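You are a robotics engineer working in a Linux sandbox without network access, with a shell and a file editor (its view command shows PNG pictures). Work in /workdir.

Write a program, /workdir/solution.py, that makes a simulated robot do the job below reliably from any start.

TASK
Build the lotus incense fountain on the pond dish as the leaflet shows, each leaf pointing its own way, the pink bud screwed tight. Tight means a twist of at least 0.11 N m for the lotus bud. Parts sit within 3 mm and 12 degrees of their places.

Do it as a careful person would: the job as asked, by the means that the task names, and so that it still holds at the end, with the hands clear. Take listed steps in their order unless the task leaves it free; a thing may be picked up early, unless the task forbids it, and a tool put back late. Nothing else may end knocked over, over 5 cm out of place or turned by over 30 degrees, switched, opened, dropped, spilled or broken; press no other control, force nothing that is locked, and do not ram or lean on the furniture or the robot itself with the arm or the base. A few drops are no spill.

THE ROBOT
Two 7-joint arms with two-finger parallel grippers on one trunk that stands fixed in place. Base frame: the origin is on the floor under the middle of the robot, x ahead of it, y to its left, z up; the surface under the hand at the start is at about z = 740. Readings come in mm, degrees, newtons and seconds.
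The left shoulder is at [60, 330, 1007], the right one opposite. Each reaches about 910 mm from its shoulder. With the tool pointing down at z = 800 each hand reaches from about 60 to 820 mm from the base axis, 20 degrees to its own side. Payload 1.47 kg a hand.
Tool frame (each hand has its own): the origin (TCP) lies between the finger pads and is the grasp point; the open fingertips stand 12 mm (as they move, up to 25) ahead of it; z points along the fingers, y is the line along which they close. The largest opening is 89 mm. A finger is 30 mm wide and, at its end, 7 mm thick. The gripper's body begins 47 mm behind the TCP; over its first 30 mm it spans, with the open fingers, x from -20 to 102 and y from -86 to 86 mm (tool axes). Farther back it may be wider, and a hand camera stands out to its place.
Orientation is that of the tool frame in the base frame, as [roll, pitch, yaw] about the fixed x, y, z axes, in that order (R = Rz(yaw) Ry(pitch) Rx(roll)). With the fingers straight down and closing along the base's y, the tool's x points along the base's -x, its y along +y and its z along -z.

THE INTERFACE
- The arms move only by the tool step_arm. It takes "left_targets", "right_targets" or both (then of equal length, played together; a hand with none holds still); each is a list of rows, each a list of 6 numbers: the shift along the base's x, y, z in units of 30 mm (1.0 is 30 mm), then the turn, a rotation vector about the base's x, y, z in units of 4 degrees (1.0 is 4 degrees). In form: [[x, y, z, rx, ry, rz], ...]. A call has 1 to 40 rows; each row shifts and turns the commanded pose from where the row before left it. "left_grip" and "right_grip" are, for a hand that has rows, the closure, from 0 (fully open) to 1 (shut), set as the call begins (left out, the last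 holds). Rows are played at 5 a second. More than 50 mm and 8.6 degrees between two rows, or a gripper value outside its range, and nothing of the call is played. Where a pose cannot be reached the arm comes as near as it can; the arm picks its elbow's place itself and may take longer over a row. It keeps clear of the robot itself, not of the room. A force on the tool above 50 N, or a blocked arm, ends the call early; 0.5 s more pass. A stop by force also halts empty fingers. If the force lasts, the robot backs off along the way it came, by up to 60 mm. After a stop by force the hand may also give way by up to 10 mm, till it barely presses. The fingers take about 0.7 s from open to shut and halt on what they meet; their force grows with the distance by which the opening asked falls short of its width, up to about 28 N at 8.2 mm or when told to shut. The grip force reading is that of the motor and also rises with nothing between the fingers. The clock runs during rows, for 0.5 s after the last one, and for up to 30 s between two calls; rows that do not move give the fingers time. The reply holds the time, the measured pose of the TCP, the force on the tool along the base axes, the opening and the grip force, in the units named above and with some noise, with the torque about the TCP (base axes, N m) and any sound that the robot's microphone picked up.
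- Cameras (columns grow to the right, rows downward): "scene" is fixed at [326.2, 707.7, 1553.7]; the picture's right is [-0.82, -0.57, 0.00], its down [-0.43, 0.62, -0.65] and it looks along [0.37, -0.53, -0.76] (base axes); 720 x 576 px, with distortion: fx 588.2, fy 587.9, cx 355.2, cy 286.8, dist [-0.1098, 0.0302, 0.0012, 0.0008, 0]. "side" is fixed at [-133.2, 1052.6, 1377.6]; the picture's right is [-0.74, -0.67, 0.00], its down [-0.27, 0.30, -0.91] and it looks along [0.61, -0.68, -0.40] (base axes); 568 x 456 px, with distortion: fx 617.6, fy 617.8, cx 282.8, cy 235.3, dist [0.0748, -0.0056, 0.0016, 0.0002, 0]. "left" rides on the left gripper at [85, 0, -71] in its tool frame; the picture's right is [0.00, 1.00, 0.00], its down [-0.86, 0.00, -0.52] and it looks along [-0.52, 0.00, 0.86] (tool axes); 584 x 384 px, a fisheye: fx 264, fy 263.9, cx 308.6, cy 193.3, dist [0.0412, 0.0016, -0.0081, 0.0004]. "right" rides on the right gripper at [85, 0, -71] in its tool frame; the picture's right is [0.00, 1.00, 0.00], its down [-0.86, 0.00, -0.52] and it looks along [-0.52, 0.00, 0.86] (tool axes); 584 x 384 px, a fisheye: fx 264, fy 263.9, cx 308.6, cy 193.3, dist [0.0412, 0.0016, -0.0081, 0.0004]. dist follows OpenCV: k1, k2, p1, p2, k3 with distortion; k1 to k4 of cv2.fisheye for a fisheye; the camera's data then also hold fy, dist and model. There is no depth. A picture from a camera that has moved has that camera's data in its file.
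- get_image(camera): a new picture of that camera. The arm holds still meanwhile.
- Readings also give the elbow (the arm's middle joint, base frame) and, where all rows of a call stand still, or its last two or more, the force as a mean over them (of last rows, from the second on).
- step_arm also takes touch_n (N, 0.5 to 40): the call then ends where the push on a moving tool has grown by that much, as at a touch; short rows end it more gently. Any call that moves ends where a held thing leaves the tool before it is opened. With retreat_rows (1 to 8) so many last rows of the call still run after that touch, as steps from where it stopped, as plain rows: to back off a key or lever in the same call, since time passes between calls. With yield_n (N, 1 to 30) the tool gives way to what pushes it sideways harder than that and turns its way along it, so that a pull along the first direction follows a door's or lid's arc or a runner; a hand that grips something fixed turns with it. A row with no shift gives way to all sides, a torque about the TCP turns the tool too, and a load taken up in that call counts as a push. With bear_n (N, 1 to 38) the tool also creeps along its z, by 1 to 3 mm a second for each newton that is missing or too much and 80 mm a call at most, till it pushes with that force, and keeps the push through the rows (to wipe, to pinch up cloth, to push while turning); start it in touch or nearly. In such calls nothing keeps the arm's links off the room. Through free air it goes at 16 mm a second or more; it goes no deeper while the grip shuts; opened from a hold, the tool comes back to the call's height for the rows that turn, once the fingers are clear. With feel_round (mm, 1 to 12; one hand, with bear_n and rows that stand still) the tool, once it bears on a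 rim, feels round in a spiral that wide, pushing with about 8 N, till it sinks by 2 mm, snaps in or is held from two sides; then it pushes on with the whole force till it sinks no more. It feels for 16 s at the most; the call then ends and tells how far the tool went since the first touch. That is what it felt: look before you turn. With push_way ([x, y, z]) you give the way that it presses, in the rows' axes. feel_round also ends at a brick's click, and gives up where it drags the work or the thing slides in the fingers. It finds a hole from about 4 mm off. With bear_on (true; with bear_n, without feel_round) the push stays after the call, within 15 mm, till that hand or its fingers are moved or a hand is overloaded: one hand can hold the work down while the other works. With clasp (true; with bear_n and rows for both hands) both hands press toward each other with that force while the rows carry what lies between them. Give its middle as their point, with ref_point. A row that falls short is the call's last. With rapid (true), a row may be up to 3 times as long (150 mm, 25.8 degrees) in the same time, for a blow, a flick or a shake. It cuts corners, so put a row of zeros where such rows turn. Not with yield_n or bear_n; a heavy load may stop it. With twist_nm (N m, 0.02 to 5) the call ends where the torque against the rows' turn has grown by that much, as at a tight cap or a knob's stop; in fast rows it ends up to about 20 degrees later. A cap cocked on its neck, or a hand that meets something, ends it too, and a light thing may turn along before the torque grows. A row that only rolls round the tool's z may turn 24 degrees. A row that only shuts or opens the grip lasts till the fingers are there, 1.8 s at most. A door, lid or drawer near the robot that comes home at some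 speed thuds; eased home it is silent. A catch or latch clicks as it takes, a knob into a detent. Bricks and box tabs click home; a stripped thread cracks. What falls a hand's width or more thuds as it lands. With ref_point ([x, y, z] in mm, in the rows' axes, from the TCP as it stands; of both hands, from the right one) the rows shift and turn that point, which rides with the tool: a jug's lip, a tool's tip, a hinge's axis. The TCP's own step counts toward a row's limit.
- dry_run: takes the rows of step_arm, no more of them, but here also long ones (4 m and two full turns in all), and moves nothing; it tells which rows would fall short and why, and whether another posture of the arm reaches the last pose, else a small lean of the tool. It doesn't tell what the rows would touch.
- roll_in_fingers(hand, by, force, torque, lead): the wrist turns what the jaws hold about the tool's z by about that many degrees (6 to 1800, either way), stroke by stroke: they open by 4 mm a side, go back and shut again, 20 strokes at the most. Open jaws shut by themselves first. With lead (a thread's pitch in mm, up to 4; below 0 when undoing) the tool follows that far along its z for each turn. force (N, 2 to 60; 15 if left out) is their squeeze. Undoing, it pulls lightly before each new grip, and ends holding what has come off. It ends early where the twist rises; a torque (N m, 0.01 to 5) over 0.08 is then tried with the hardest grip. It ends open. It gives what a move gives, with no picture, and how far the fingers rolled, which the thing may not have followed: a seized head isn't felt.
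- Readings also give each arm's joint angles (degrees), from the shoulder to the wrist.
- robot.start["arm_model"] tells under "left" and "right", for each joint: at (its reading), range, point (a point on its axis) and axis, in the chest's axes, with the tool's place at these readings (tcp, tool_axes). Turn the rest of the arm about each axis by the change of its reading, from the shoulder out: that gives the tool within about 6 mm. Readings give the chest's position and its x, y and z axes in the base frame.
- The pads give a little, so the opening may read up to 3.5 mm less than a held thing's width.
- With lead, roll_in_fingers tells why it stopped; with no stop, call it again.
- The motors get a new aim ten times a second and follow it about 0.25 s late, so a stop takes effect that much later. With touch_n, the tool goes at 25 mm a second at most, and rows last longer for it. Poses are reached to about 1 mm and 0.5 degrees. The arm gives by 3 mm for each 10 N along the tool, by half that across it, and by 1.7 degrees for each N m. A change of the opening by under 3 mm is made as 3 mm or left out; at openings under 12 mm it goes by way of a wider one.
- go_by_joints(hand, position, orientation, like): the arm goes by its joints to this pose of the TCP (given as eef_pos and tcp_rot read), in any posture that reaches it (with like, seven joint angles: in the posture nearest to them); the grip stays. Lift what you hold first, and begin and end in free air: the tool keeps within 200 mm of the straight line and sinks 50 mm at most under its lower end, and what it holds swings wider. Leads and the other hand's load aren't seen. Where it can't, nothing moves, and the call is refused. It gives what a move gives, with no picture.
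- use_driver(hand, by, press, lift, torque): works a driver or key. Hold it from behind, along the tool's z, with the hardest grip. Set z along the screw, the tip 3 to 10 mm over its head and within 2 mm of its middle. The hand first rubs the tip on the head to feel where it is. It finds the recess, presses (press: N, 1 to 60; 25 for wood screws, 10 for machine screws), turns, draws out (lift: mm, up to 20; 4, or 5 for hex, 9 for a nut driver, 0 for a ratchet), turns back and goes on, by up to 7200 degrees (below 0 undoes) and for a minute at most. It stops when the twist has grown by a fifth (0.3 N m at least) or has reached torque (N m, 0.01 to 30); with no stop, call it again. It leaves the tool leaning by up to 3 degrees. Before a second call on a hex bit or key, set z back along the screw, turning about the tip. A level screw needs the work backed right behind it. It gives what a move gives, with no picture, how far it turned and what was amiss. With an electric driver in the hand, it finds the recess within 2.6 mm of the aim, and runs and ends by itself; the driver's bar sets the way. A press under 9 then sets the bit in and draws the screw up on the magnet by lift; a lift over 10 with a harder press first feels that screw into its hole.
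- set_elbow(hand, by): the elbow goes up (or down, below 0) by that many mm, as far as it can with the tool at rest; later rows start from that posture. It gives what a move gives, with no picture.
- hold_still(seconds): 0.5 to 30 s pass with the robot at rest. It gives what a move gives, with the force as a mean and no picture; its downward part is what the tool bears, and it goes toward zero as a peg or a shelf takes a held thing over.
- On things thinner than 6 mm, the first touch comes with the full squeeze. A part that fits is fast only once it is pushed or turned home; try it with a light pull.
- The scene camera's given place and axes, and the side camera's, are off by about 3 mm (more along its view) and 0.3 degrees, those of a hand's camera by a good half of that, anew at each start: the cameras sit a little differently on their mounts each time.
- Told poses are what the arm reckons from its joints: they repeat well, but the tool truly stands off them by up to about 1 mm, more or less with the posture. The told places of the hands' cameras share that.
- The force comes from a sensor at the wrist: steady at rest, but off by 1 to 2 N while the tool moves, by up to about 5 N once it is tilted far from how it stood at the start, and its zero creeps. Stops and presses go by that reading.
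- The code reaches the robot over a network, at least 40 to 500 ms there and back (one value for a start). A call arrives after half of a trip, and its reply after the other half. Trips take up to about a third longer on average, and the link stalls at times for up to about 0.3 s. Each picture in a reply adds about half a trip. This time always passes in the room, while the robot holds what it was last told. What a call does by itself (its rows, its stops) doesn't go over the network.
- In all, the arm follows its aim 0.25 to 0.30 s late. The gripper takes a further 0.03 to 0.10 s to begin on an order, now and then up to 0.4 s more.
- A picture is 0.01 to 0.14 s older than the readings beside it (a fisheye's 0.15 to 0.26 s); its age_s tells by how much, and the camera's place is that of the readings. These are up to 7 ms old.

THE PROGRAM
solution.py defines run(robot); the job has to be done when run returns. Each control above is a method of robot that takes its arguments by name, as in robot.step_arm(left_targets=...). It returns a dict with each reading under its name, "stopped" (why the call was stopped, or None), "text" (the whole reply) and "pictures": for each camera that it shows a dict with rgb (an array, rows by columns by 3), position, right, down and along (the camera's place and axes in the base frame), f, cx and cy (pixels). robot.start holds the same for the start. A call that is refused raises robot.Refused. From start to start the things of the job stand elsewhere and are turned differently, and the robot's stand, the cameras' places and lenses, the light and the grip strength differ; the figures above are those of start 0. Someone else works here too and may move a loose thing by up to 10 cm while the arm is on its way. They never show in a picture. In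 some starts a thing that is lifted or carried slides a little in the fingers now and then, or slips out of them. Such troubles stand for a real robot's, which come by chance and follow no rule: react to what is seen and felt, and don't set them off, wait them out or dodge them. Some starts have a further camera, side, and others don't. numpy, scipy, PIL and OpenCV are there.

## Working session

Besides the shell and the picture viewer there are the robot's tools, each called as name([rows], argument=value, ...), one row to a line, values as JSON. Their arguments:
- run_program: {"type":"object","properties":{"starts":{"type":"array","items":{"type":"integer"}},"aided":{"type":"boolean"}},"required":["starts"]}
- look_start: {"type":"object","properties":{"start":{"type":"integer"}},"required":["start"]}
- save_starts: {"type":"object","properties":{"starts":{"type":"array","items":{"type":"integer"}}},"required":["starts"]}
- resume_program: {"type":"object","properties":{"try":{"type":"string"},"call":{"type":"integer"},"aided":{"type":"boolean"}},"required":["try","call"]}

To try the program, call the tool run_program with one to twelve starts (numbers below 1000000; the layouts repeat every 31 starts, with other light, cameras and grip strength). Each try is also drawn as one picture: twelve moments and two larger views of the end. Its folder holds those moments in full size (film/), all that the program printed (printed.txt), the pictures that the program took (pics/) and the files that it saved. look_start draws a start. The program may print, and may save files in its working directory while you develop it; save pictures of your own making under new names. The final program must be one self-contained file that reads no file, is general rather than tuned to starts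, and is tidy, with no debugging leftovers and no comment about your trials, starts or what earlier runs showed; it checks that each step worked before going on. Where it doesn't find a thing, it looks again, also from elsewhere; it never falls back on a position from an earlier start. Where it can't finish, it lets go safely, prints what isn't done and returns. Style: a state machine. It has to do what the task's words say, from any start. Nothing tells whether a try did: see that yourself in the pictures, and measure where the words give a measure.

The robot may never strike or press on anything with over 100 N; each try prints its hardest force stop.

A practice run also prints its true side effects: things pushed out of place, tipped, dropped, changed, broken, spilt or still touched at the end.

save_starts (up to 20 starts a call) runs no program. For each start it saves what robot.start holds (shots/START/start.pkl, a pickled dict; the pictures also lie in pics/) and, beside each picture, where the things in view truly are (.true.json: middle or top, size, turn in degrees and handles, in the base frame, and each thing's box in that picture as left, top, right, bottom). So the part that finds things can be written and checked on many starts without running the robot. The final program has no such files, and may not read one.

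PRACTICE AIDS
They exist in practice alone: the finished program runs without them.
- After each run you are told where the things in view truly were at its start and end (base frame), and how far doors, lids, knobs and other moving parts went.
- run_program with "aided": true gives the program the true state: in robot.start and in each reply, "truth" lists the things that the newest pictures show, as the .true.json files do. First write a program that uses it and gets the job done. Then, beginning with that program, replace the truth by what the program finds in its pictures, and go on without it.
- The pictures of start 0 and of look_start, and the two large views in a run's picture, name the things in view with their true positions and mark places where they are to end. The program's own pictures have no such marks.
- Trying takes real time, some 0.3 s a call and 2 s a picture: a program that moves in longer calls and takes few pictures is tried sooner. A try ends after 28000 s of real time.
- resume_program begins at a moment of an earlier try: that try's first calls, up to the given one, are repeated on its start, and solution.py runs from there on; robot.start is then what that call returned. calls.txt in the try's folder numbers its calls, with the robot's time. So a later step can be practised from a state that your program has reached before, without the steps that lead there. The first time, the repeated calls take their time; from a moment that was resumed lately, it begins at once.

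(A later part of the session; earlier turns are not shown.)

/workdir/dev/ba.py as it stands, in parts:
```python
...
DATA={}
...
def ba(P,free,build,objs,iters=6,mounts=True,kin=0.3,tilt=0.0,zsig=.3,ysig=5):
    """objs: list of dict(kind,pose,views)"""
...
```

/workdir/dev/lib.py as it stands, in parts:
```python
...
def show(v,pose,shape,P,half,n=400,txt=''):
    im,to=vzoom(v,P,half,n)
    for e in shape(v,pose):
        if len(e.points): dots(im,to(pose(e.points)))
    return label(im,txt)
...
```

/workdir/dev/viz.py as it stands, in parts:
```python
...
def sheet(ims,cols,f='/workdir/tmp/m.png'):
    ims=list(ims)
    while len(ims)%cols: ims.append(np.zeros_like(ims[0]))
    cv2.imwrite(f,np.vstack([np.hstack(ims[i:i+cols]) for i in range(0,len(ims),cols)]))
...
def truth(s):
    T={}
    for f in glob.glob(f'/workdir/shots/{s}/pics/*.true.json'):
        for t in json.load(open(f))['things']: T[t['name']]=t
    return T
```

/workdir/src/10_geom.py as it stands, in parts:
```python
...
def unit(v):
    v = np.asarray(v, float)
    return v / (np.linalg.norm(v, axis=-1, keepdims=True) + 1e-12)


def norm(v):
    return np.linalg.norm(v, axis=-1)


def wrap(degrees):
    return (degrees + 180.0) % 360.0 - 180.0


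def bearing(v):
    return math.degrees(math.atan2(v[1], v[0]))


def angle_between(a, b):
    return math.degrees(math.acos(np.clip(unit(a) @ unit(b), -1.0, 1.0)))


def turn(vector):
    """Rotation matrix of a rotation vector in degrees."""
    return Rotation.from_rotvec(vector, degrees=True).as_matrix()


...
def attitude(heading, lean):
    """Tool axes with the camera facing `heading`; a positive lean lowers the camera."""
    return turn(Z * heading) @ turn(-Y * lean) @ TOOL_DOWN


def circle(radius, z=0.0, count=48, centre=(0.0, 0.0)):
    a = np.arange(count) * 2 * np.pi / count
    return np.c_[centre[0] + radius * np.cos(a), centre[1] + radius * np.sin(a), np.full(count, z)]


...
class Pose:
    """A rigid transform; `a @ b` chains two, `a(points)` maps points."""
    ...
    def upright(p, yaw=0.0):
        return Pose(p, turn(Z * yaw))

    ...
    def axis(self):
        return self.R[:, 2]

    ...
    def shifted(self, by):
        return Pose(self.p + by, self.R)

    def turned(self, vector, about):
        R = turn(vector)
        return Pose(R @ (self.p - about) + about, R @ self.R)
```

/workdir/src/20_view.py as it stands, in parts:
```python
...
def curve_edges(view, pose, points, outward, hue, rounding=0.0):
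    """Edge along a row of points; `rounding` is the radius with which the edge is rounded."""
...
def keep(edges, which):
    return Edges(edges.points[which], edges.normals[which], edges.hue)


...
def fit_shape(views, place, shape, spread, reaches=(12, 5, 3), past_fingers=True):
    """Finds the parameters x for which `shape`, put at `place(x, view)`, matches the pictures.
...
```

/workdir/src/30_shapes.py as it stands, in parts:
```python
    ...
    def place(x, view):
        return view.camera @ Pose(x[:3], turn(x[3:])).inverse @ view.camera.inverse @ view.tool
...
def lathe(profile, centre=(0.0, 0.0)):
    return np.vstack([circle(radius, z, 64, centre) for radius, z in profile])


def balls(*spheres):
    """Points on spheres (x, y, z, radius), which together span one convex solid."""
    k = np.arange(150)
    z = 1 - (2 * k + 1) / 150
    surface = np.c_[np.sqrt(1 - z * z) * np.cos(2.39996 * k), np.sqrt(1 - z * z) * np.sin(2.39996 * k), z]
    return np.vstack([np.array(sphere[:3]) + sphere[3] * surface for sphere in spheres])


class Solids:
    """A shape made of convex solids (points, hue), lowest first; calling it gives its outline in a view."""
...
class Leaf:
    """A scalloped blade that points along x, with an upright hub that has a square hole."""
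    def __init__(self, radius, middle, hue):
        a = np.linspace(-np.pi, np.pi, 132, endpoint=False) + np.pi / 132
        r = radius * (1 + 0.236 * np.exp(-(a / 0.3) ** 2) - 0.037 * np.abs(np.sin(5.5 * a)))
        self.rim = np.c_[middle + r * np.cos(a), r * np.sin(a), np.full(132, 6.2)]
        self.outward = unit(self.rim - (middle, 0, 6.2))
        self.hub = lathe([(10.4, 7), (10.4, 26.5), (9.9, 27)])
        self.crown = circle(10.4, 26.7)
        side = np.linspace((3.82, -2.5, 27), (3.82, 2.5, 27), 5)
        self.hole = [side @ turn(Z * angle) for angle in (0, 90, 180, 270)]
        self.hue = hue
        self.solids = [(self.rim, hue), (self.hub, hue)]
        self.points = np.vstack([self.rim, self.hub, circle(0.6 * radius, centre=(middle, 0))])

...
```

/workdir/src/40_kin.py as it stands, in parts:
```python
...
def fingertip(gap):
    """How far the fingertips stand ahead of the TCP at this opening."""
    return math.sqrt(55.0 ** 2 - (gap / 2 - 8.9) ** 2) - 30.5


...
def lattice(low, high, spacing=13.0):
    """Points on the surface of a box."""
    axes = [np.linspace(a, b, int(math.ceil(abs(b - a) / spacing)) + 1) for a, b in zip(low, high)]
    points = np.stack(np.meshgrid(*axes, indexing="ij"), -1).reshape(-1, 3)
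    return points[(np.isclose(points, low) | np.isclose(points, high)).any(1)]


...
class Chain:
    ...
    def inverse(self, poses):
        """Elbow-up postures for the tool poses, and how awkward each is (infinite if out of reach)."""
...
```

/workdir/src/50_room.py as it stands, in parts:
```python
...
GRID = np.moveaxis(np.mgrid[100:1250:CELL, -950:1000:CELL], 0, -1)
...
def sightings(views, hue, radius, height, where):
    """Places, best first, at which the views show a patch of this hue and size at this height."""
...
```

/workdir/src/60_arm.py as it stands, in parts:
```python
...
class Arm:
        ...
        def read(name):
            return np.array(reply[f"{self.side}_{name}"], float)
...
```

View /workdir/tmp/m1.png

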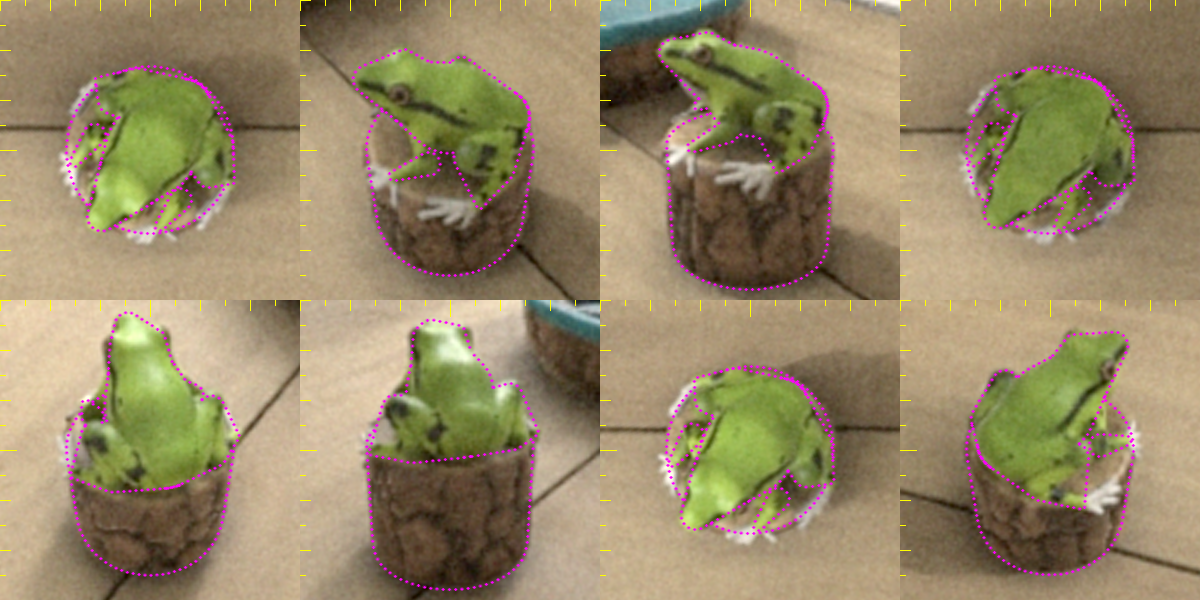

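View /workdir/tmp/m2.png

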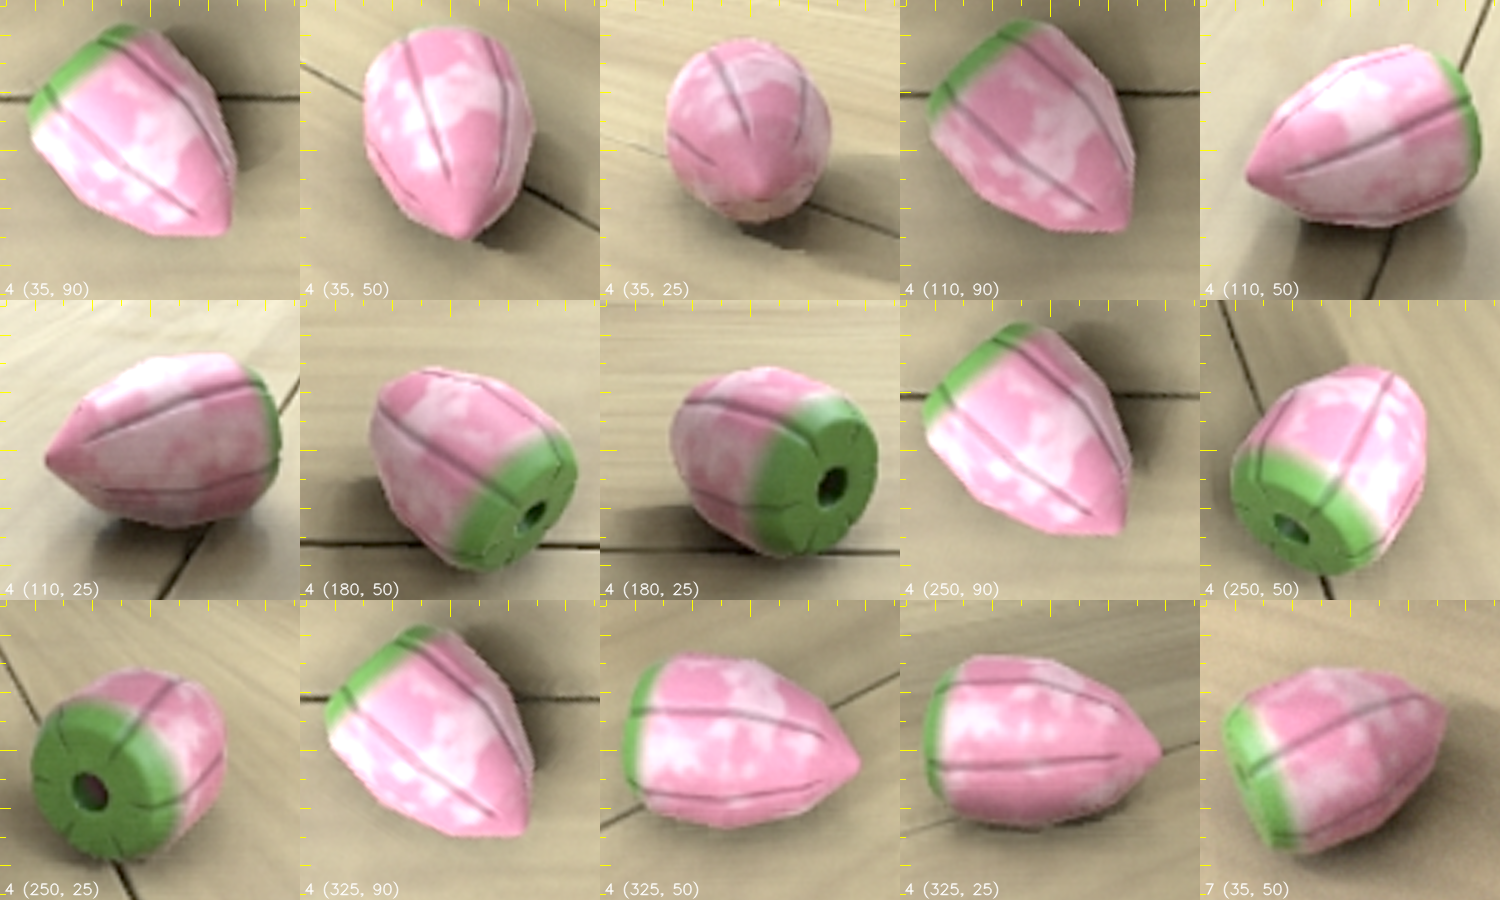

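View /workdir/tmp/m.png

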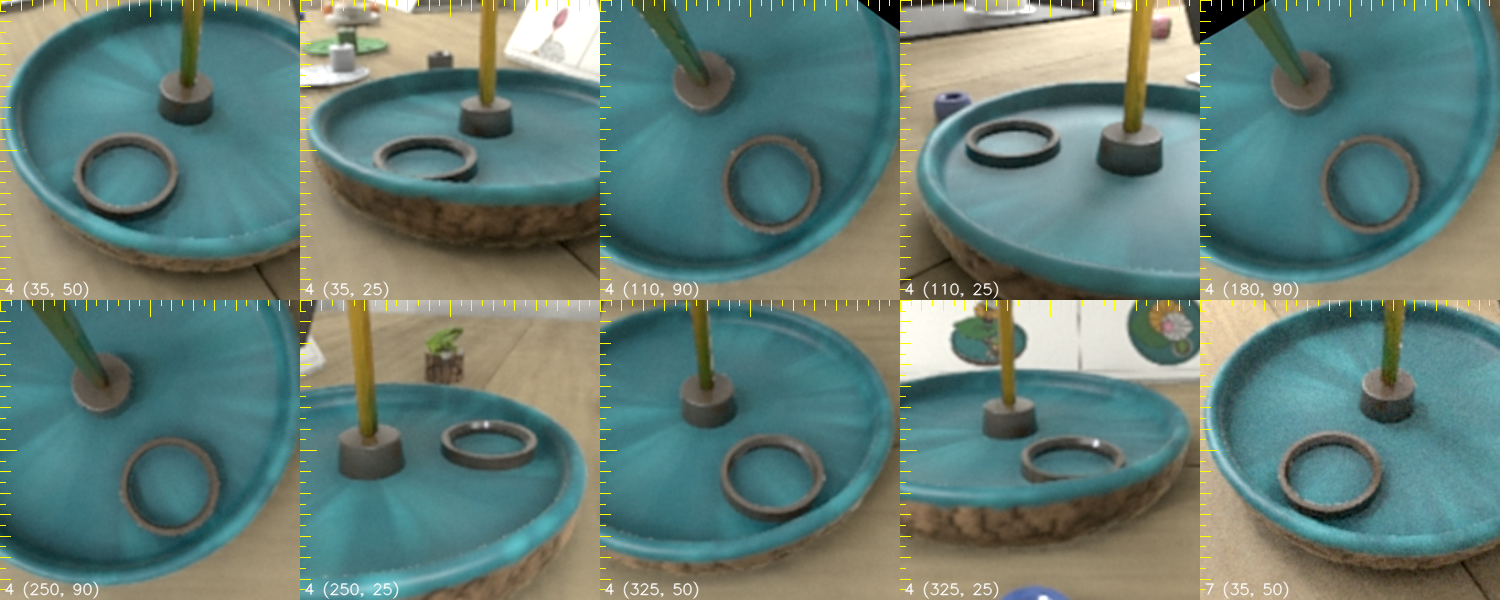

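```bash
cd /workdir && cat > dev/ba_bud.py <<'EOF'
from ba import *
P=dict(r0=11,r1=13.8,z1=4.5,r2=14.6,z2=18,r3=11.5,z3=25,r4=6.5,z4=32.5,r5=.8,z5=38,rh=3.2,b0=9.5,b1=12.2,bz=3.5,bh=17,bi=6)
free={k:.6 for k in P}
def build(P):
    bud=Solids((lathe([(P['r0'],0)]+[(P[f'r{i}'],P[f'z{i}']) for i in range(1,6)]),pink_or_lime))
    prof=[(P['b0'],0),(P['b1'],P['bz']),(P['b1'],P['bh']-P['bz']),(P['b0'],P['bh'])]
    return dict(bud=bud,**{k:Solids((lathe(prof),h)) for k,h in(('red bead',red),('black bead',black),('blue bead',blue))})
objs=[];S=build(P)
def full(pose,c=18): return lambda x,v: pose.turned(x[3:],pose([0,0,c])).shifted(x[:3])
for s in DATA:
    t=truth(s)['lotus bud'];vs=[v for v in DATA[s] if v.tag[0]=='lotus bud']
    best=None
    for yaw in range(0,360,20):
        pose=Pose.upright(np.r_[t['centre'][:2],754.5],yaw)@Pose((-19,0,0),turn(Y*90))
        f=fit_shape(vs[:4],full(pose),S['bud'],[2,2,.5,1,1,8])
        if best is None or f.support>best.support:best=f
    print(s,t['yaw'],t['tilt'],bearing(best.pose.axis),best.support)
    objs.append(dict(kind='bud',pose=best.pose,views=vs,t=t,s=s))
MO=ba(P,{k:free[k] for k in free if k[0]!='b' and k!='rh'},build,objs,iters=8,mounts=False,tilt=2,zsig=1)
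S=build(P);ims=[]
for o in objs:
    p=o['pose'].turned(o['x'][3:],o['pose'].p).shifted(o['x'][:3]);print(p([0,0,19]),o['t']['centre'],angle_between(p.axis,Z),p(S['bud'].points)[:,2].min())
    F=[fit_shape([v],full(p),S['bud'],[2,2,.3,.3,.3,6]) for v in o['views']];print(np.array([f.support for f in F]),np.std([f.x for f in F],0))
o=objs[0]
for v,p in list(zip(o['views'],o['poses']))[:8:2]: ims.append(show(v,p,S[o['kind']],p([0,0,19]),26,300))
objs=[]
for s in DATA:
    for n in('red bead','black bead','blue bead'):
        t=truth(s)[n];vs=[v for v in DATA[s] if v.tag[0]==n]
        objs.append(dict(kind=n,pose=Pose.upright(np.r_[t['centre'][:2],740]),views=vs,t=t,s=s))
MO=ba(P,{k:free[k] for k in free if k[0]=='b' and k!='bi'},build,objs,iters=8,mounts=False,zsig=.1)
S=build(P)
for o in objs: print(o['x'])
for o in objs[:3]:
    for v,p in list(zip(o['views'],o['poses'])): ims.append(show(v,p,S[o['kind']],p([0,0,8]),18,300))
sheet(ims[:12],4,'/workdir/tmp/m1.png')
EOF
cat > dev/ba_dish.py <<'EOF'
from ba import *
P=dict(R=89,zr=24.5,rr=2.5,sx=-48,sy=-32,so=22,si=18,st=18,fl=13,bt=30,br=11.5,bb=13,bf=13)
free={k:1 for k in P}
def build(P):
    rim=lathe([(P['R']+P['rr']*math.cos(a),P['zr']+P['rr']*math.sin(a)) for a in np.radians([-45,0,45,90])])
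    c=(P['sx'],P['sy'])
    parts=[Solids((rim,teal)),Solids((lathe([(P['so'],P['fl']),(P['so'],P['st'])],c),not_teal)),Solids((lathe([(P['bb'],P['bf']),(P['br'],P['bt'])]),not_teal))]
    def f(view,pose):
        out=sum([p(view,pose) for p in parts],[])
        sight=pose.inverse(view.camera.p)-(*c,0)
        for z,sg in((P['st'],1),(P['fl'],-1)):
            pts=circle(P['si'],z,48,c);o=-circle(1)
            out.append(keep(curve_edges(view,pose,pts,o,not_teal),sg*(-o@sight-P['si'])>0))
        return out
    return dict(d=f)
objs=[];S=build(P)
for s in DATA:
    t=truth(s)['pond dish'];vs=[v for v in DATA[s] if v.tag[0]=='seat' or v.tag[0]=='tip' and v.tag[2]==90 and v.side=='right']
    objs.append(dict(kind='d',pose=Pose.upright(np.r_[t['centre'][:2],740]),views=vs,t=t,s=s))
MO=ba(P,free,build,objs,iters=12,mounts=False,zsig=.05,ysig=.02)
S=build(P);ims=[]
for o in objs:print(o['x'])
o=objs[0]
for v,p in list(zip(o['views'],o['poses']))[-6:]: ims.append(show(v,p,S[o['kind']],p([-30,-20,20]),65,400))
sheet(ims,3)
EOF
(python dev/ba_bud.py > tmp/o1.txt 2>&1 &) ; python dev/ba_dish.py; sleep 5; cat tmp/o1.txt
```

```text
median res 0.2918519228696823 kin [0.43 0.37 0.36]
{'R': 87.28, 'zr': 24.749, 'rr': 3.114, 'sx': -46.24, 'sy': -30.111, 'so': 22.426, 'si': 18.793, 'st': 21.887, 'fl': 15.704, 'bt': 29.738, 'br': 13.266, 'bb': 11.287, 'bf': 14.04}
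[ 0.15  1.08 -0.11 -0.   -0.    0.01]
[ 1.06  0.65  0.05 -0.   -0.    0.  ]
[ 0.75  0.54  0.06  0.   -0.   -0.01]
4 43.0 89 -136.83199074004708 0.790273556231003
7 144.0 89 -37.67964768036231 0.7150997150997151
23 129.0 89 -52.050531006820364 0.7443181818181818
median res 0.21317143738269806 kin [0.15 0.18 0.15]
{'r0': 10.913, 'r1': 14.327, 'z1': 5.364, 'r2': 14.698, 'z2': 17.788, 'r3': 10.417, 'z3': 28.345, 'r4': 9.027, 'z4': 30.653, 'r5': 1.231, 'z5': 37.871}
[389.38 339.14 754.9 ] [389.0, 339.0, 754.0] 89.28008513700506 740.1866993724418
[0.97 0.96 0.85 0.97 0.76 0.64 0.86 0.76 0.98 0.93 0.84 0.98 0.96 0.76] [0.28 0.28 0.15 0.03 0.03 0.53]
[699.16 243.34 754.76] [699.0, 243.0, 754.0] 89.10155322907303 740.0475953480217
[0.8  0.64 0.97 0.69 0.68 0.98 0.92 0.97 0.98 0.92 0.88] [0.23 0.28 0.16 0.02 0.03 1.51]
[593.64 397.14 754.83] [593.0, 397.0, 754.0] 89.40999770828545 740.125056100922
[0.97 0.65 0.57 0.98 0.87 0.59 0.98 0.76 0.48 0.98 0.9  0.72 0.98 0.92 0.78] [0.21 0.25 0.15 0.03 0.02 2.63]
median res 0.48754052398726344 kin [0.21 0.21 0.23]
{'b0': 10.964, 'b1': 12.093, 'bz': 3.633, 'bh': 15.905}
[-0.4   0.04  0.03  0.   -0.   -0.65]
[ 0.3  -0.5   0.05 -0.   -0.   -0.74]
[-0.22  0.81 -0.05 -0.   -0.   -1.  ]
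[ 1.45  0.95  0.05 -0.   -0.   -0.15]
[-0.13 -0.4  -0.07 -0.   -0.   -1.  ]
[ 1.19  1.26  0.09  0.   -0.    0.72]
[-0.05  0.89  0.04 -0.   -0.    1.11]
[ 0.33  0.04  0.04 -0.   -0.    1.46]
[ 0.66  0.53 -0.02 -0.   -0.   -3.05]
```

View /workdir/tmp/m1.png

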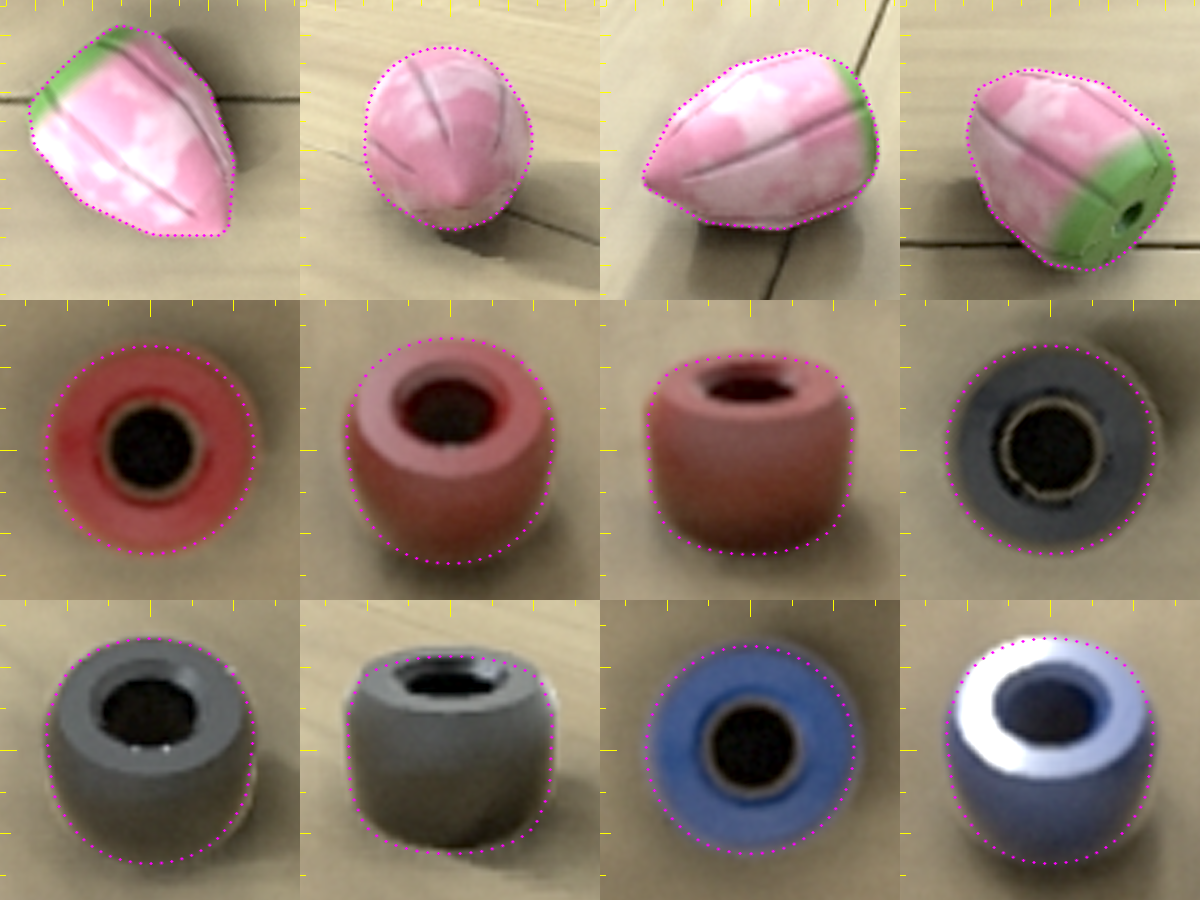

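View /workdir/tmp/m.png

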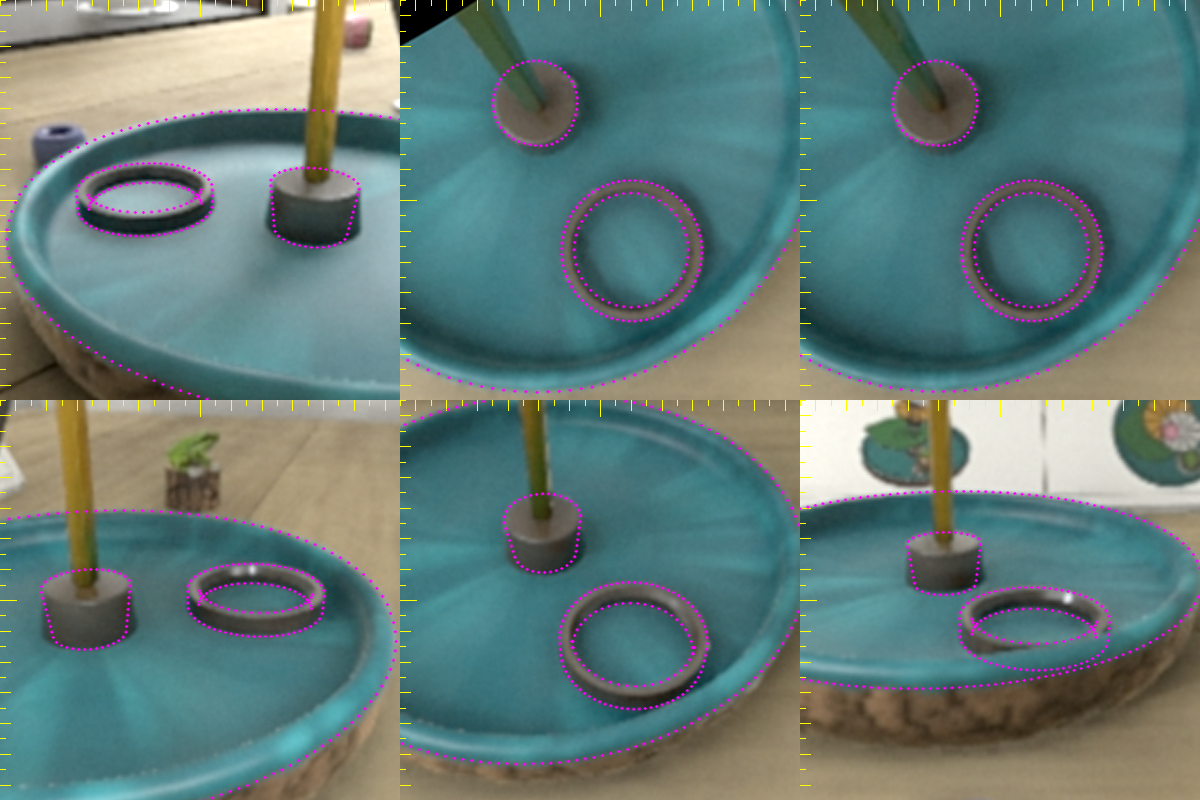

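```bash
cd /workdir && cat > dev/ba_tip.py <<'EOF'
from ba import *
P=dict(r=2.8,rt=2.1,c=1,zs=17,w=3.3,wc=2.7,tp=1.5)
free={k:.3 for k in P}
def build(P):
    oc=np.array([(a*x,b*y) for a in(1,-1) for b in (1,-1) for x,y in((P['w'],P['wc']),(P['wc'],P['w']))])
    bar=np.vstack([np.c_[oc,np.full(8,z)] for z in(-45,-P['zs']-P['tp'])]+[circle(P['r'],-P['zs'])])
    S=Solids((bar,brass),(lathe([(P['r'],-P['zs']-1),(P['r'],-P['c']),(P['rt'],0)]),brass))
    return dict(t=lambda v,p:[keep(e,e.points[:,2]>-44) for e in S(v,p)])
objs=[];S=build(P)
for s in DATA:
  for side in('left','right'):
    t=truth(s)['pond dish'];vs=[v for v in DATA[s] if v.tag[0]=='tip' and v.tag[2]<90 and v.side==side]
    objs.append(dict(kind='t',pose=Pose.upright(np.r_[t['centre'][:2],917]),views=vs,t=t,s=s))
MO=ba(P,free,build,objs,iters=10,mounts=False,zsig=1,ysig=.02)
S=build(P);ims=[]
for o in objs:print(o['x'],len(o['views']))
for o in objs[::2]:
  for v,p in list(zip(o['views'],o['poses']))[:5]: ims.append(show(v,p,S[o['kind']],p([0,0,-12]),17,300))
sheet(ims,5)
EOF
python dev/ba_tip.py
```

```text
median res 0.23792140930891037 kin [0.16 0.14 0.08]
{'r': 2.83, 'rt': 1.953, 'c': 1.613, 'zs': 15.888, 'w': 3.18, 'wc': 2.389, 'tp': 2.569}
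[-0.3  -0.07 -0.    0.    0.    0.  ] 7
[-0.19  0.36 -0.67 -0.   -0.    0.  ] 6
[-0.09  0.01 -0.22  0.    0.    0.  ] 7
[ 0.85  0.19  0.43  0.   -0.    0.  ] 6
[-0.1   0.1  -0.35 -0.    0.   -0.  ] 6
[ 0.5   0.26 -0.16  0.    0.    0.  ] 7
```

View /workdir/tmp/m.png

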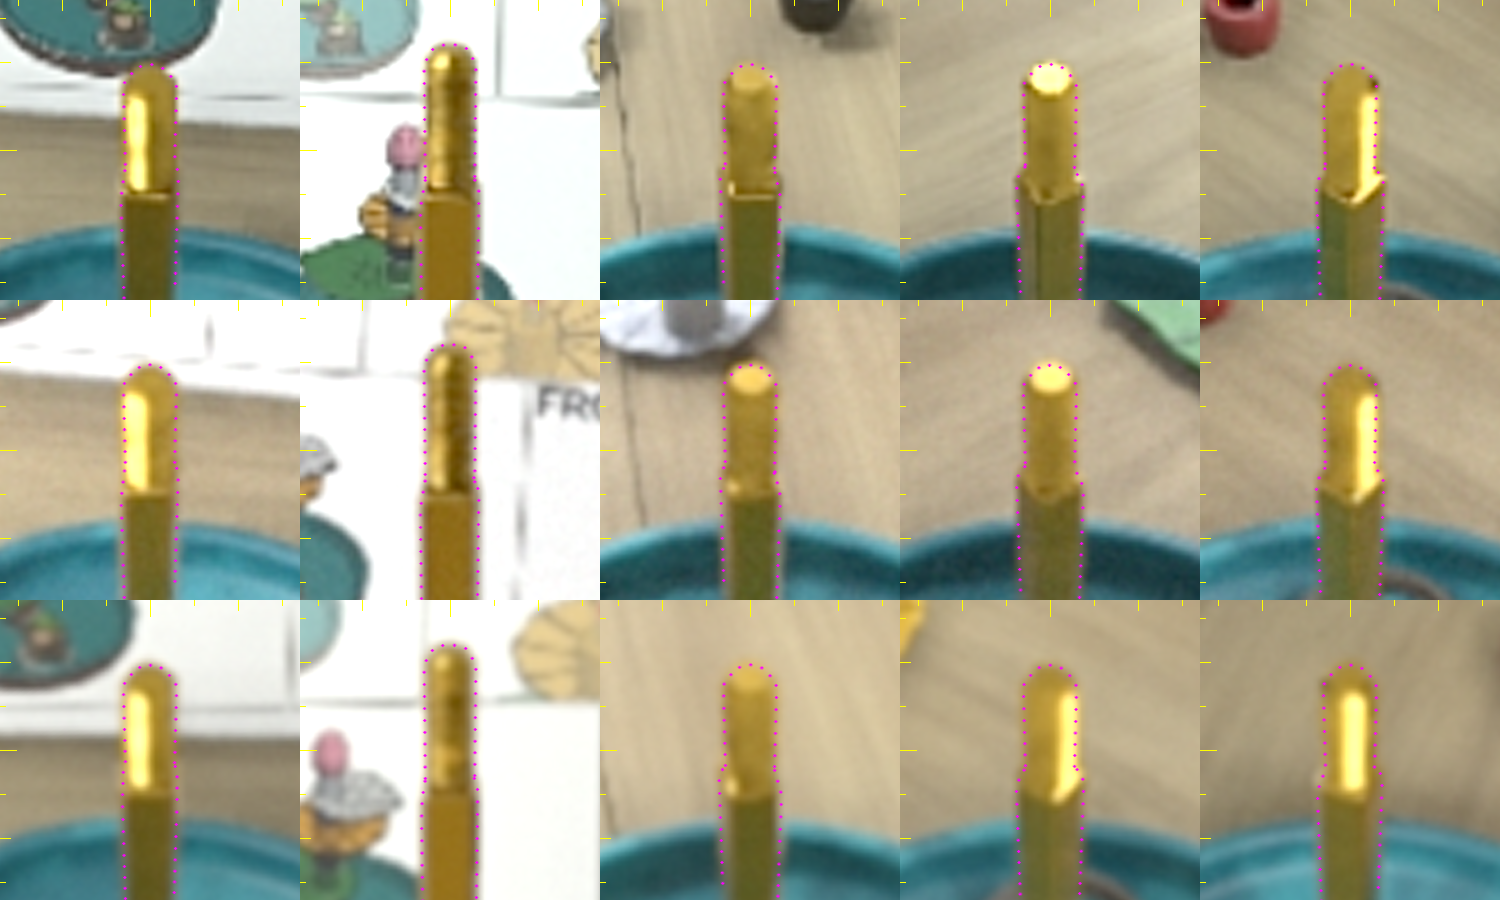

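```bash
cd /workdir && python - <<'EOF'
s=open('src/30_shapes.py').read()
s=s.replace("        self.solids = [(self.rim, hue), (self.hub, hue)]\n","")
s+='''def bead_shape(hue):
    body = Solids((lathe([(10.7, 0), (12.1, 4), (12.3, 8.5), (12.1, 13), (10.7, 16.8)]), hue))

    def outline(view, pose):
        edges = body(view, pose)
        sight = unit(pose.inverse(view.camera.p) - 8.5 * Z)
        if abs(sight[2]) > 0.1:
            end = 16.8 * (sight[2] > 0)
            brim = curve_edges(view, pose, circle(10.7, end, 32), circle(1, 0, 32), None)
            edges.append(keep(brim, brim.points[:, :2] @ sight[:2] > 2))
        return edges
    outline.points = body.points
    return outline


def frog_shape():
    rump, neck, mirror = (-9.7, 0, 31.1, 5.4), (5.3, 0, 37.7, 6.2), (1, -1, 1)
    body = balls(rump, (0, 0, 34.2, 8.4), neck)
    head = balls(neck, (7.8, 4, 43.9, 1.1), (7.8, -4, 43.9, 1.1), (14.4, 0, 42.2, 2.5))
    leg = balls(rump, (-2.7, 11.2, 33.3, 2.5), (-8.4, 9.5, 28, 3.1), (-4.6, 15.8, 26, 1))
    return Solids((lathe([(16.4, 0), (16.4, 24)]), dark), *[(c, lime) for c in (body, head, leg, leg * mirror)])


def bud_shape():
    return Solids((lathe([(10.9, 0), (14.3, 5.4), (14.7, 17.8), (9.6, 30), (1.2, 37.9)]), pink_or_lime))


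# The dish's frame lies on the table under the rod; the leaflet's view from above has x up.
DISH_RADIUS, DISH_FLOOR, DISH_RIM = 91.5, 16.0, 28.0
RING_SEAT = (-46.0, -30.0)
ROD_SHOULDER, ROD_TOP = 160.0, 177.0
BOWL = [Solids((lathe([(89.5, 22.5), (90.4, 24.7), (89.5, 27), (87.3, 27.9)]), teal)),
        Solids((lathe([(22.4, DISH_FLOOR), (22.4, 22)], RING_SEAT), not_teal)),
        Solids((lathe([(14.8, DISH_FLOOR), (13.2, 30)]), not_teal))]
ROD = Solids((np.vstack([lattice((-3.2, -2.4, 130), (3.2, 2.4, 158.5)), lattice((-2.4, -3.2, 130), (2.4, 3.2, 158.5)),
                         circle(2.83, 161)]), brass),
             (lathe([(2.83, ROD_SHOULDER), (2.83, 175.4), (1.95, ROD_TOP)]), brass))


def dish_shape(view, pose):
    outline = [edges for solid in BOWL for edges in solid(view, pose)]
    inward = -circle(1)
    facing = inward @ (pose.inverse(view.camera.p) - (*RING_SEAT, 0)) > 18.8
    for height, visible in ((22, facing), (DISH_FLOOR, ~facing)):
        outline.append(keep(curve_edges(view, pose, circle(18.8, height, 48, RING_SEAT), inward, not_teal), ~visible))
    return outline


def rod_shape(view, pose):
    return [keep(edges, edges.points[:, 2] > 131) for edges in ROD(view, pose)]


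'''
s=s.replace("for height, visible in ((22, facing), (DISH_FLOOR, ~facing)):","for height, visible in ((DISH_FLOOR, facing), (22, ~facing)):").replace("not_teal), ~visible))","not_teal), visible))")
open('src/30_shapes.py','w').write(s)
EOF
git init -q . 2>/dev/null; mv src/30_shapes.py src/44_shapes.py
cat > src/46_parts.py <<'EOF'
# ---------------------------------------------------------------- the parts, in the leaflet's order

# The part's axis crosses the fingertips' edge `across` mm toward the camera, `height` mm over its underside.
# A grip that `mounts` leaves room for the rod to pass the hand.
Grip = namedtuple("Grip", "lean across height mounts cost")
AZIMUTHS = np.arange(0, 360, 10)


class Part:
    """A part of the kit: how it looks, lies and is gripped, where it belongs, and where it was last seen."""

    def __init__(self, name, shape, hue, patch, width, seat, yaw, grips, rolls=()):
        self.name, self.shape, self.hue, self.width, self.grips = name, shape, hue, width, grips
        self.middle, self.radius = np.array(patch[:3], float), patch[3]
        self.keyed = yaw is not None
        self.seat = Pose.upright(seat, yaw or 0.0)
        self.height = shape.points[:, 2].max()
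        self.rests = [np.eye(3)] + [turn(Y * 90) @ turn(Z * roll) for roll in rolls]
        self.place = None

    def resting(self, place, R):
        """The pose with these axes in which the part's middle is over the place and it rests at that height."""
        middle = R @ self.middle
        return Pose(place - (middle[0], middle[1], (self.shape.points @ R[2]).min()), R)

    def tool(self, grip, azimuth):
        """The tool's pose in the part's frame."""
        R = attitude(azimuth, grip.lean)
        return Pose(grip.height * Z - R @ (grip.across, 0, fingertip(self.width)), R)


def kit():
    def bead(name, hue, level):
        grips = [Grip(38, 12, 5, True, 0), Grip(0, 0, 3.5, level > 115, 1), Grip(42, -1.5, 8, True, 4)]
        return Part(name, bead_shape(hue), hue, (0, 0, 9, 12), 24.5, (0, 0, level), None, grips, [0])

    def leaf(name, hue, radius, middle, level, yaw):
        grips = [Grip(38, 13, 12, True, 0), Grip(18, 7, 13, level > 115, 0.5), Grip(0, 0, 12, level > 115, 0.5),
                 Grip(-30, -11, 13, level > 115, 1.5)]
        return Part(name, Leaf(radius, middle, hue), hue, (middle, 0, 8, radius), 20.8, (0, 0, level), yaw, grips)

    frog_grips = [Grip(lean, 0.35 * lean, 14.5 + 0.12 * min(abs(lean), 48 - abs(lean)), True, abs(lean - 10) / 60)
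                  for lean in (0, 18, 38, -18, -38)] + [Grip(40, 1, 19, False, 4)]
    bud_grips = [Grip(38, 0, 5, True, 0), Grip(50, 2, 5, True, 0.3), Grip(65, 2, 3, True, 1),
                 Grip(0, 0, 4, True, 0), Grip(30, 11, 5, True, 0.3)]
    return [Part("frog", frog_shape(), lime, (0, 0, 33, 12), 32.8, (*RING_SEAT, DISH_FLOOR), 180, frog_grips),
            bead("red bead", red, 30), leaf("green leaf", green, 48.45, 26.06, 47, 90),
            bead("black bead", black, 74), leaf("yellow leaf", yellow, 40.43, 21.74, 91, 0),
            bead("blue bead", blue, 118), leaf("white leaf", white, 33.0, 17.91, 135, -90),
            Part("bud", bud_shape(), pink, (0, 0, 17, 14), 29.2, (0, 0, 162), None, bud_grips, [0])]


def sliding(pose, pivot=(0, 0, 0)):
    """Placement for fit_shape: a shift, and a turn about the upright through the pivot."""
    return lambda x, view: pose.turned(Z * x[3], pose(pivot)).shifted(x[:3])


def recognise(views, part, place):
    """The best fit of the part, lying in any way, near the place."""
    guesses = [part.resting(place, turn(Z * yaw) @ R) for R in part.rests
               for yaw in (range(0, 360, 20) if part.keyed or R[2, 2] < 0.5 else [0])]
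    fits = [fit_shape(views, sliding(guess, part.middle), part.shape, (2.5, 2.5, 0.5, 8), (10,)) for guess in guesses]
    fits = sorted(fits, key=lambda fit: -fit.support)[:3]
    fits = [fit_shape(views, sliding(fit.pose, part.middle), part.shape, (1.5, 1.5, 0.5, 4)) for fit in fits]
    return max(fits, key=lambda fit: fit.support)


EOF
cat > dev/t_rec.py <<'EOF'
from ba import *
import time
NM={'frog':'pond frog','green leaf':'green lotus leaf','yellow leaf':'yellow lotus leaf','white leaf':'white lotus leaf','bud':'lotus bud'}
for p in kit():
  n=NM.get(p.name,p.name)
  for s in DATA:
    t=truth(s)[n]
    if s==7 and p.name[0]=='g':t=dict(centre=[479,180],yaw=-123)
    if s==23 and p.name=='frog':t=dict(centre=[562,-293],yaw=-128)
    out=[];t0=time.time()
    for v in DATA[s]:
        if v.tag[0]!=n or v.tag[2]==25: continue
        c=sightings([v],p.hue,p.radius,p.middle[2],norm(GRID-t['centre'][:2])<120)
        if not c: out.append('none');continue
        f=recognise([v],p,np.r_[c[0][0][:2],740])
        y=f.pose.yaw+(90 if p.name=='frog' else 0) if p.keyed else bearing(f.pose.axis)+180
        m=p.middle+(p.radius/8*X if 'leaf' in p.name else 2*Z)
        out.append('%.0f/%.1f/%.0f/%.2f'%(norm(c[0][0][:2]-f.pose(p.middle)[:2]),norm(f.pose(m)[:2]-t['centre'][:2]),wrap(y-t['yaw']) if 'bead' not in n else f.pose.axis[2],f.support))
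    print(p.name,s,'%.1fs'%((time.time()-t0)/len(out)),' '.join(out))
EOF
python dev/t_rec.py
```

```text
frog 4 0.4s 3/0.0/0/0.58 2/0.6/-1/0.65 1/0.7/-1/0.63 3/0.3/1/0.66 2/0.9/0/0.60 1/0.5/-0/0.66 2/1.0/1/0.61 1/0.5/0/0.59 3/0.5/0/0.60 2/0.4/0/0.64
frog 7 0.4s 2/1.8/1/0.58 4/1.9/0/0.70 3/1.8/-2/0.66 1/1.5/0/0.62 2/1.4/0/0.55 3/1.1/0/0.62 2/1.8/-0/0.59 4/1.8/-1/0.67 2/1.7/-1/0.58 2/2.1/-1/0.67
frog 23 0.4s 3/3.2/-133/0.40 3/1.1/0/0.58 3/0.7/-0/0.67 3/1.0/2/0.66 1/0.8/-0/0.64 3/0.3/-1/0.81 1/0.8/0/0.63 2/1.1/1/0.71 3/0.4/0/0.57 4/0.6/0/0.63
red bead 4 0.3s 1/0.3/1/0.88 3/0.7/1/0.91
red bead 7 0.3s 1/1.5/1/0.90 1/1.7/1/0.88
red bead 23 0.3s 1/1.2/1/0.95 1/0.7/1/0.96
green leaf 4 0.4s 9/1.0/0/0.96 5/0.9/0/0.98 9/1.0/0/0.96 8/1.0/0/0.86 8/0.5/0/0.95 5/0.7/-0/0.92 8/0.3/0/0.95 1/0.7/0/0.99 9/0.8/0/0.98 6/0.6/-0/0.99
green leaf 7 0.4s 7/0.9/0/0.96 5/0.6/0/0.94 4/16.3/64/0.20 3/13.6/11/0.23 6/0.7/0/0.97 5/0.6/0/0.97 9/0.4/0/0.91 2/0.1/-0/0.96 8/0.3/0/0.95 11/0.6/0/0.96
green leaf 23 0.4s 9/2.8/-33/0.57 7/0.2/-1/0.94 9/0.6/-1/0.95 10/0.8/-1/0.90 9/0.4/-0/0.91 4/0.4/-0/0.94 9/0.3/-0/0.95 6/0.1/-1/0.98 9/0.3/-0/0.97 6/0.3/-1/0.91
black bead 4 0.3s 1/0.6/1/1.00 2/0.8/1/0.77
black bead 7 0.3s 1/0.4/1/1.00 2/1.2/1/0.66
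black bead 23 0.3s 2/0.2/1/0.92 0/1.1/1/0.73
yellow leaf 4 0.4s 4/0.7/0/0.96 2/0.7/0/0.96 6/0.6/-0/0.96 4/0.5/-1/0.84 4/0.4/-0/0.98 7/1.0/0/0.98 3/0.7/-0/0.98 1/0.9/0/0.99 3/0.9/0/0.98 6/0.5/0/0.98
yellow leaf 7 0.4s 6/1.5/1/0.97 4/1.5/1/0.97 4/1.5/1/0.95 8/1.1/0/0.73 5/1.1/1/0.95 6/0.8/1/0.92 6/1.1/0/0.96 3/1.1/0/0.99 6/1.4/0/0.98 5/1.6/0/0.95
yellow leaf 23 0.4s 4/1.0/0/0.95 4/1.2/0/0.98 6/1.2/-0/0.96 7/1.2/0/0.74 4/1.1/0/0.96 1/1.0/-0/0.92 4/1.1/0/0.96 2/0.6/-0/0.99 4/1.0/0/0.97 4/0.9/-0/0.99
blue bead 4 0.3s 1/0.9/1/0.98 2/0.7/1/0.49
blue bead 7 0.3s 2/1.4/1/1.00 1/1.8/1/0.83
blue bead 23 0.3s 1/0.5/1/1.00 3/1.1/1/0.49
white leaf 4 0.4s 7/0.9/-1/0.98 6/0.9/-0/0.99 7/1.2/-0/0.97 5/1.1/-1/0.94 8/1.5/-0/0.97 7/0.7/-1/0.94 7/0.8/-0/0.97 6/0.6/-0/0.99 7/0.5/-1/0.97 4/0.2/-0/0.97
white leaf 7 0.4s 6/0.3/-0/0.97 6/0.0/-1/0.96 8/0.6/-0/0.93 8/0.5/0/0.85 8/0.5/-0/0.95 7/0.2/-0/0.95 8/0.2/-0/0.94 4/0.4/0/0.95 6/0.2/-0/0.94 5/0.1/-0/0.98
white leaf 23 0.4s 6/0.9/0/0.92 5/0.8/0/0.92 3/0.8/1/0.92 6/1.0/0/0.96 5/1.0/0/0.95 8/0.7/0/0.98 4/1.0/0/0.95 6/1.1/-0/0.95
bud 4 0.3s 1/0.3/-1/0.97 3/0.6/0/0.96 1/0.9/-1/0.98 3/0.6/-1/0.77 6/0.7/-2/0.89 2/0.7/-1/0.98 7/0.5/-1/0.93 2/0.3/-1/0.97 2/0.2/-0/0.94
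bud 7 0.3s 5/0.4/-2/0.80 0/0.5/-2/0.97 5/1.6/-4/0.70 0/0.5/-2/0.98 4/0.5/-1/0.98 1/0.4/-2/0.96 1/1.3/-2/0.97 7/0.4/-1/0.92
bud 23 0.3s 1/0.8/-1/0.97 5/0.6/-1/0.66 1/0.8/-1/0.97 4/0.6/-2/0.87 2/0.5/-1/0.99 5/0.7/-0/0.75 1/0.8/-1/0.99 5/0.7/-1/0.91 1/0.9/-1/0.97 6/0.6/-2/0.94
```

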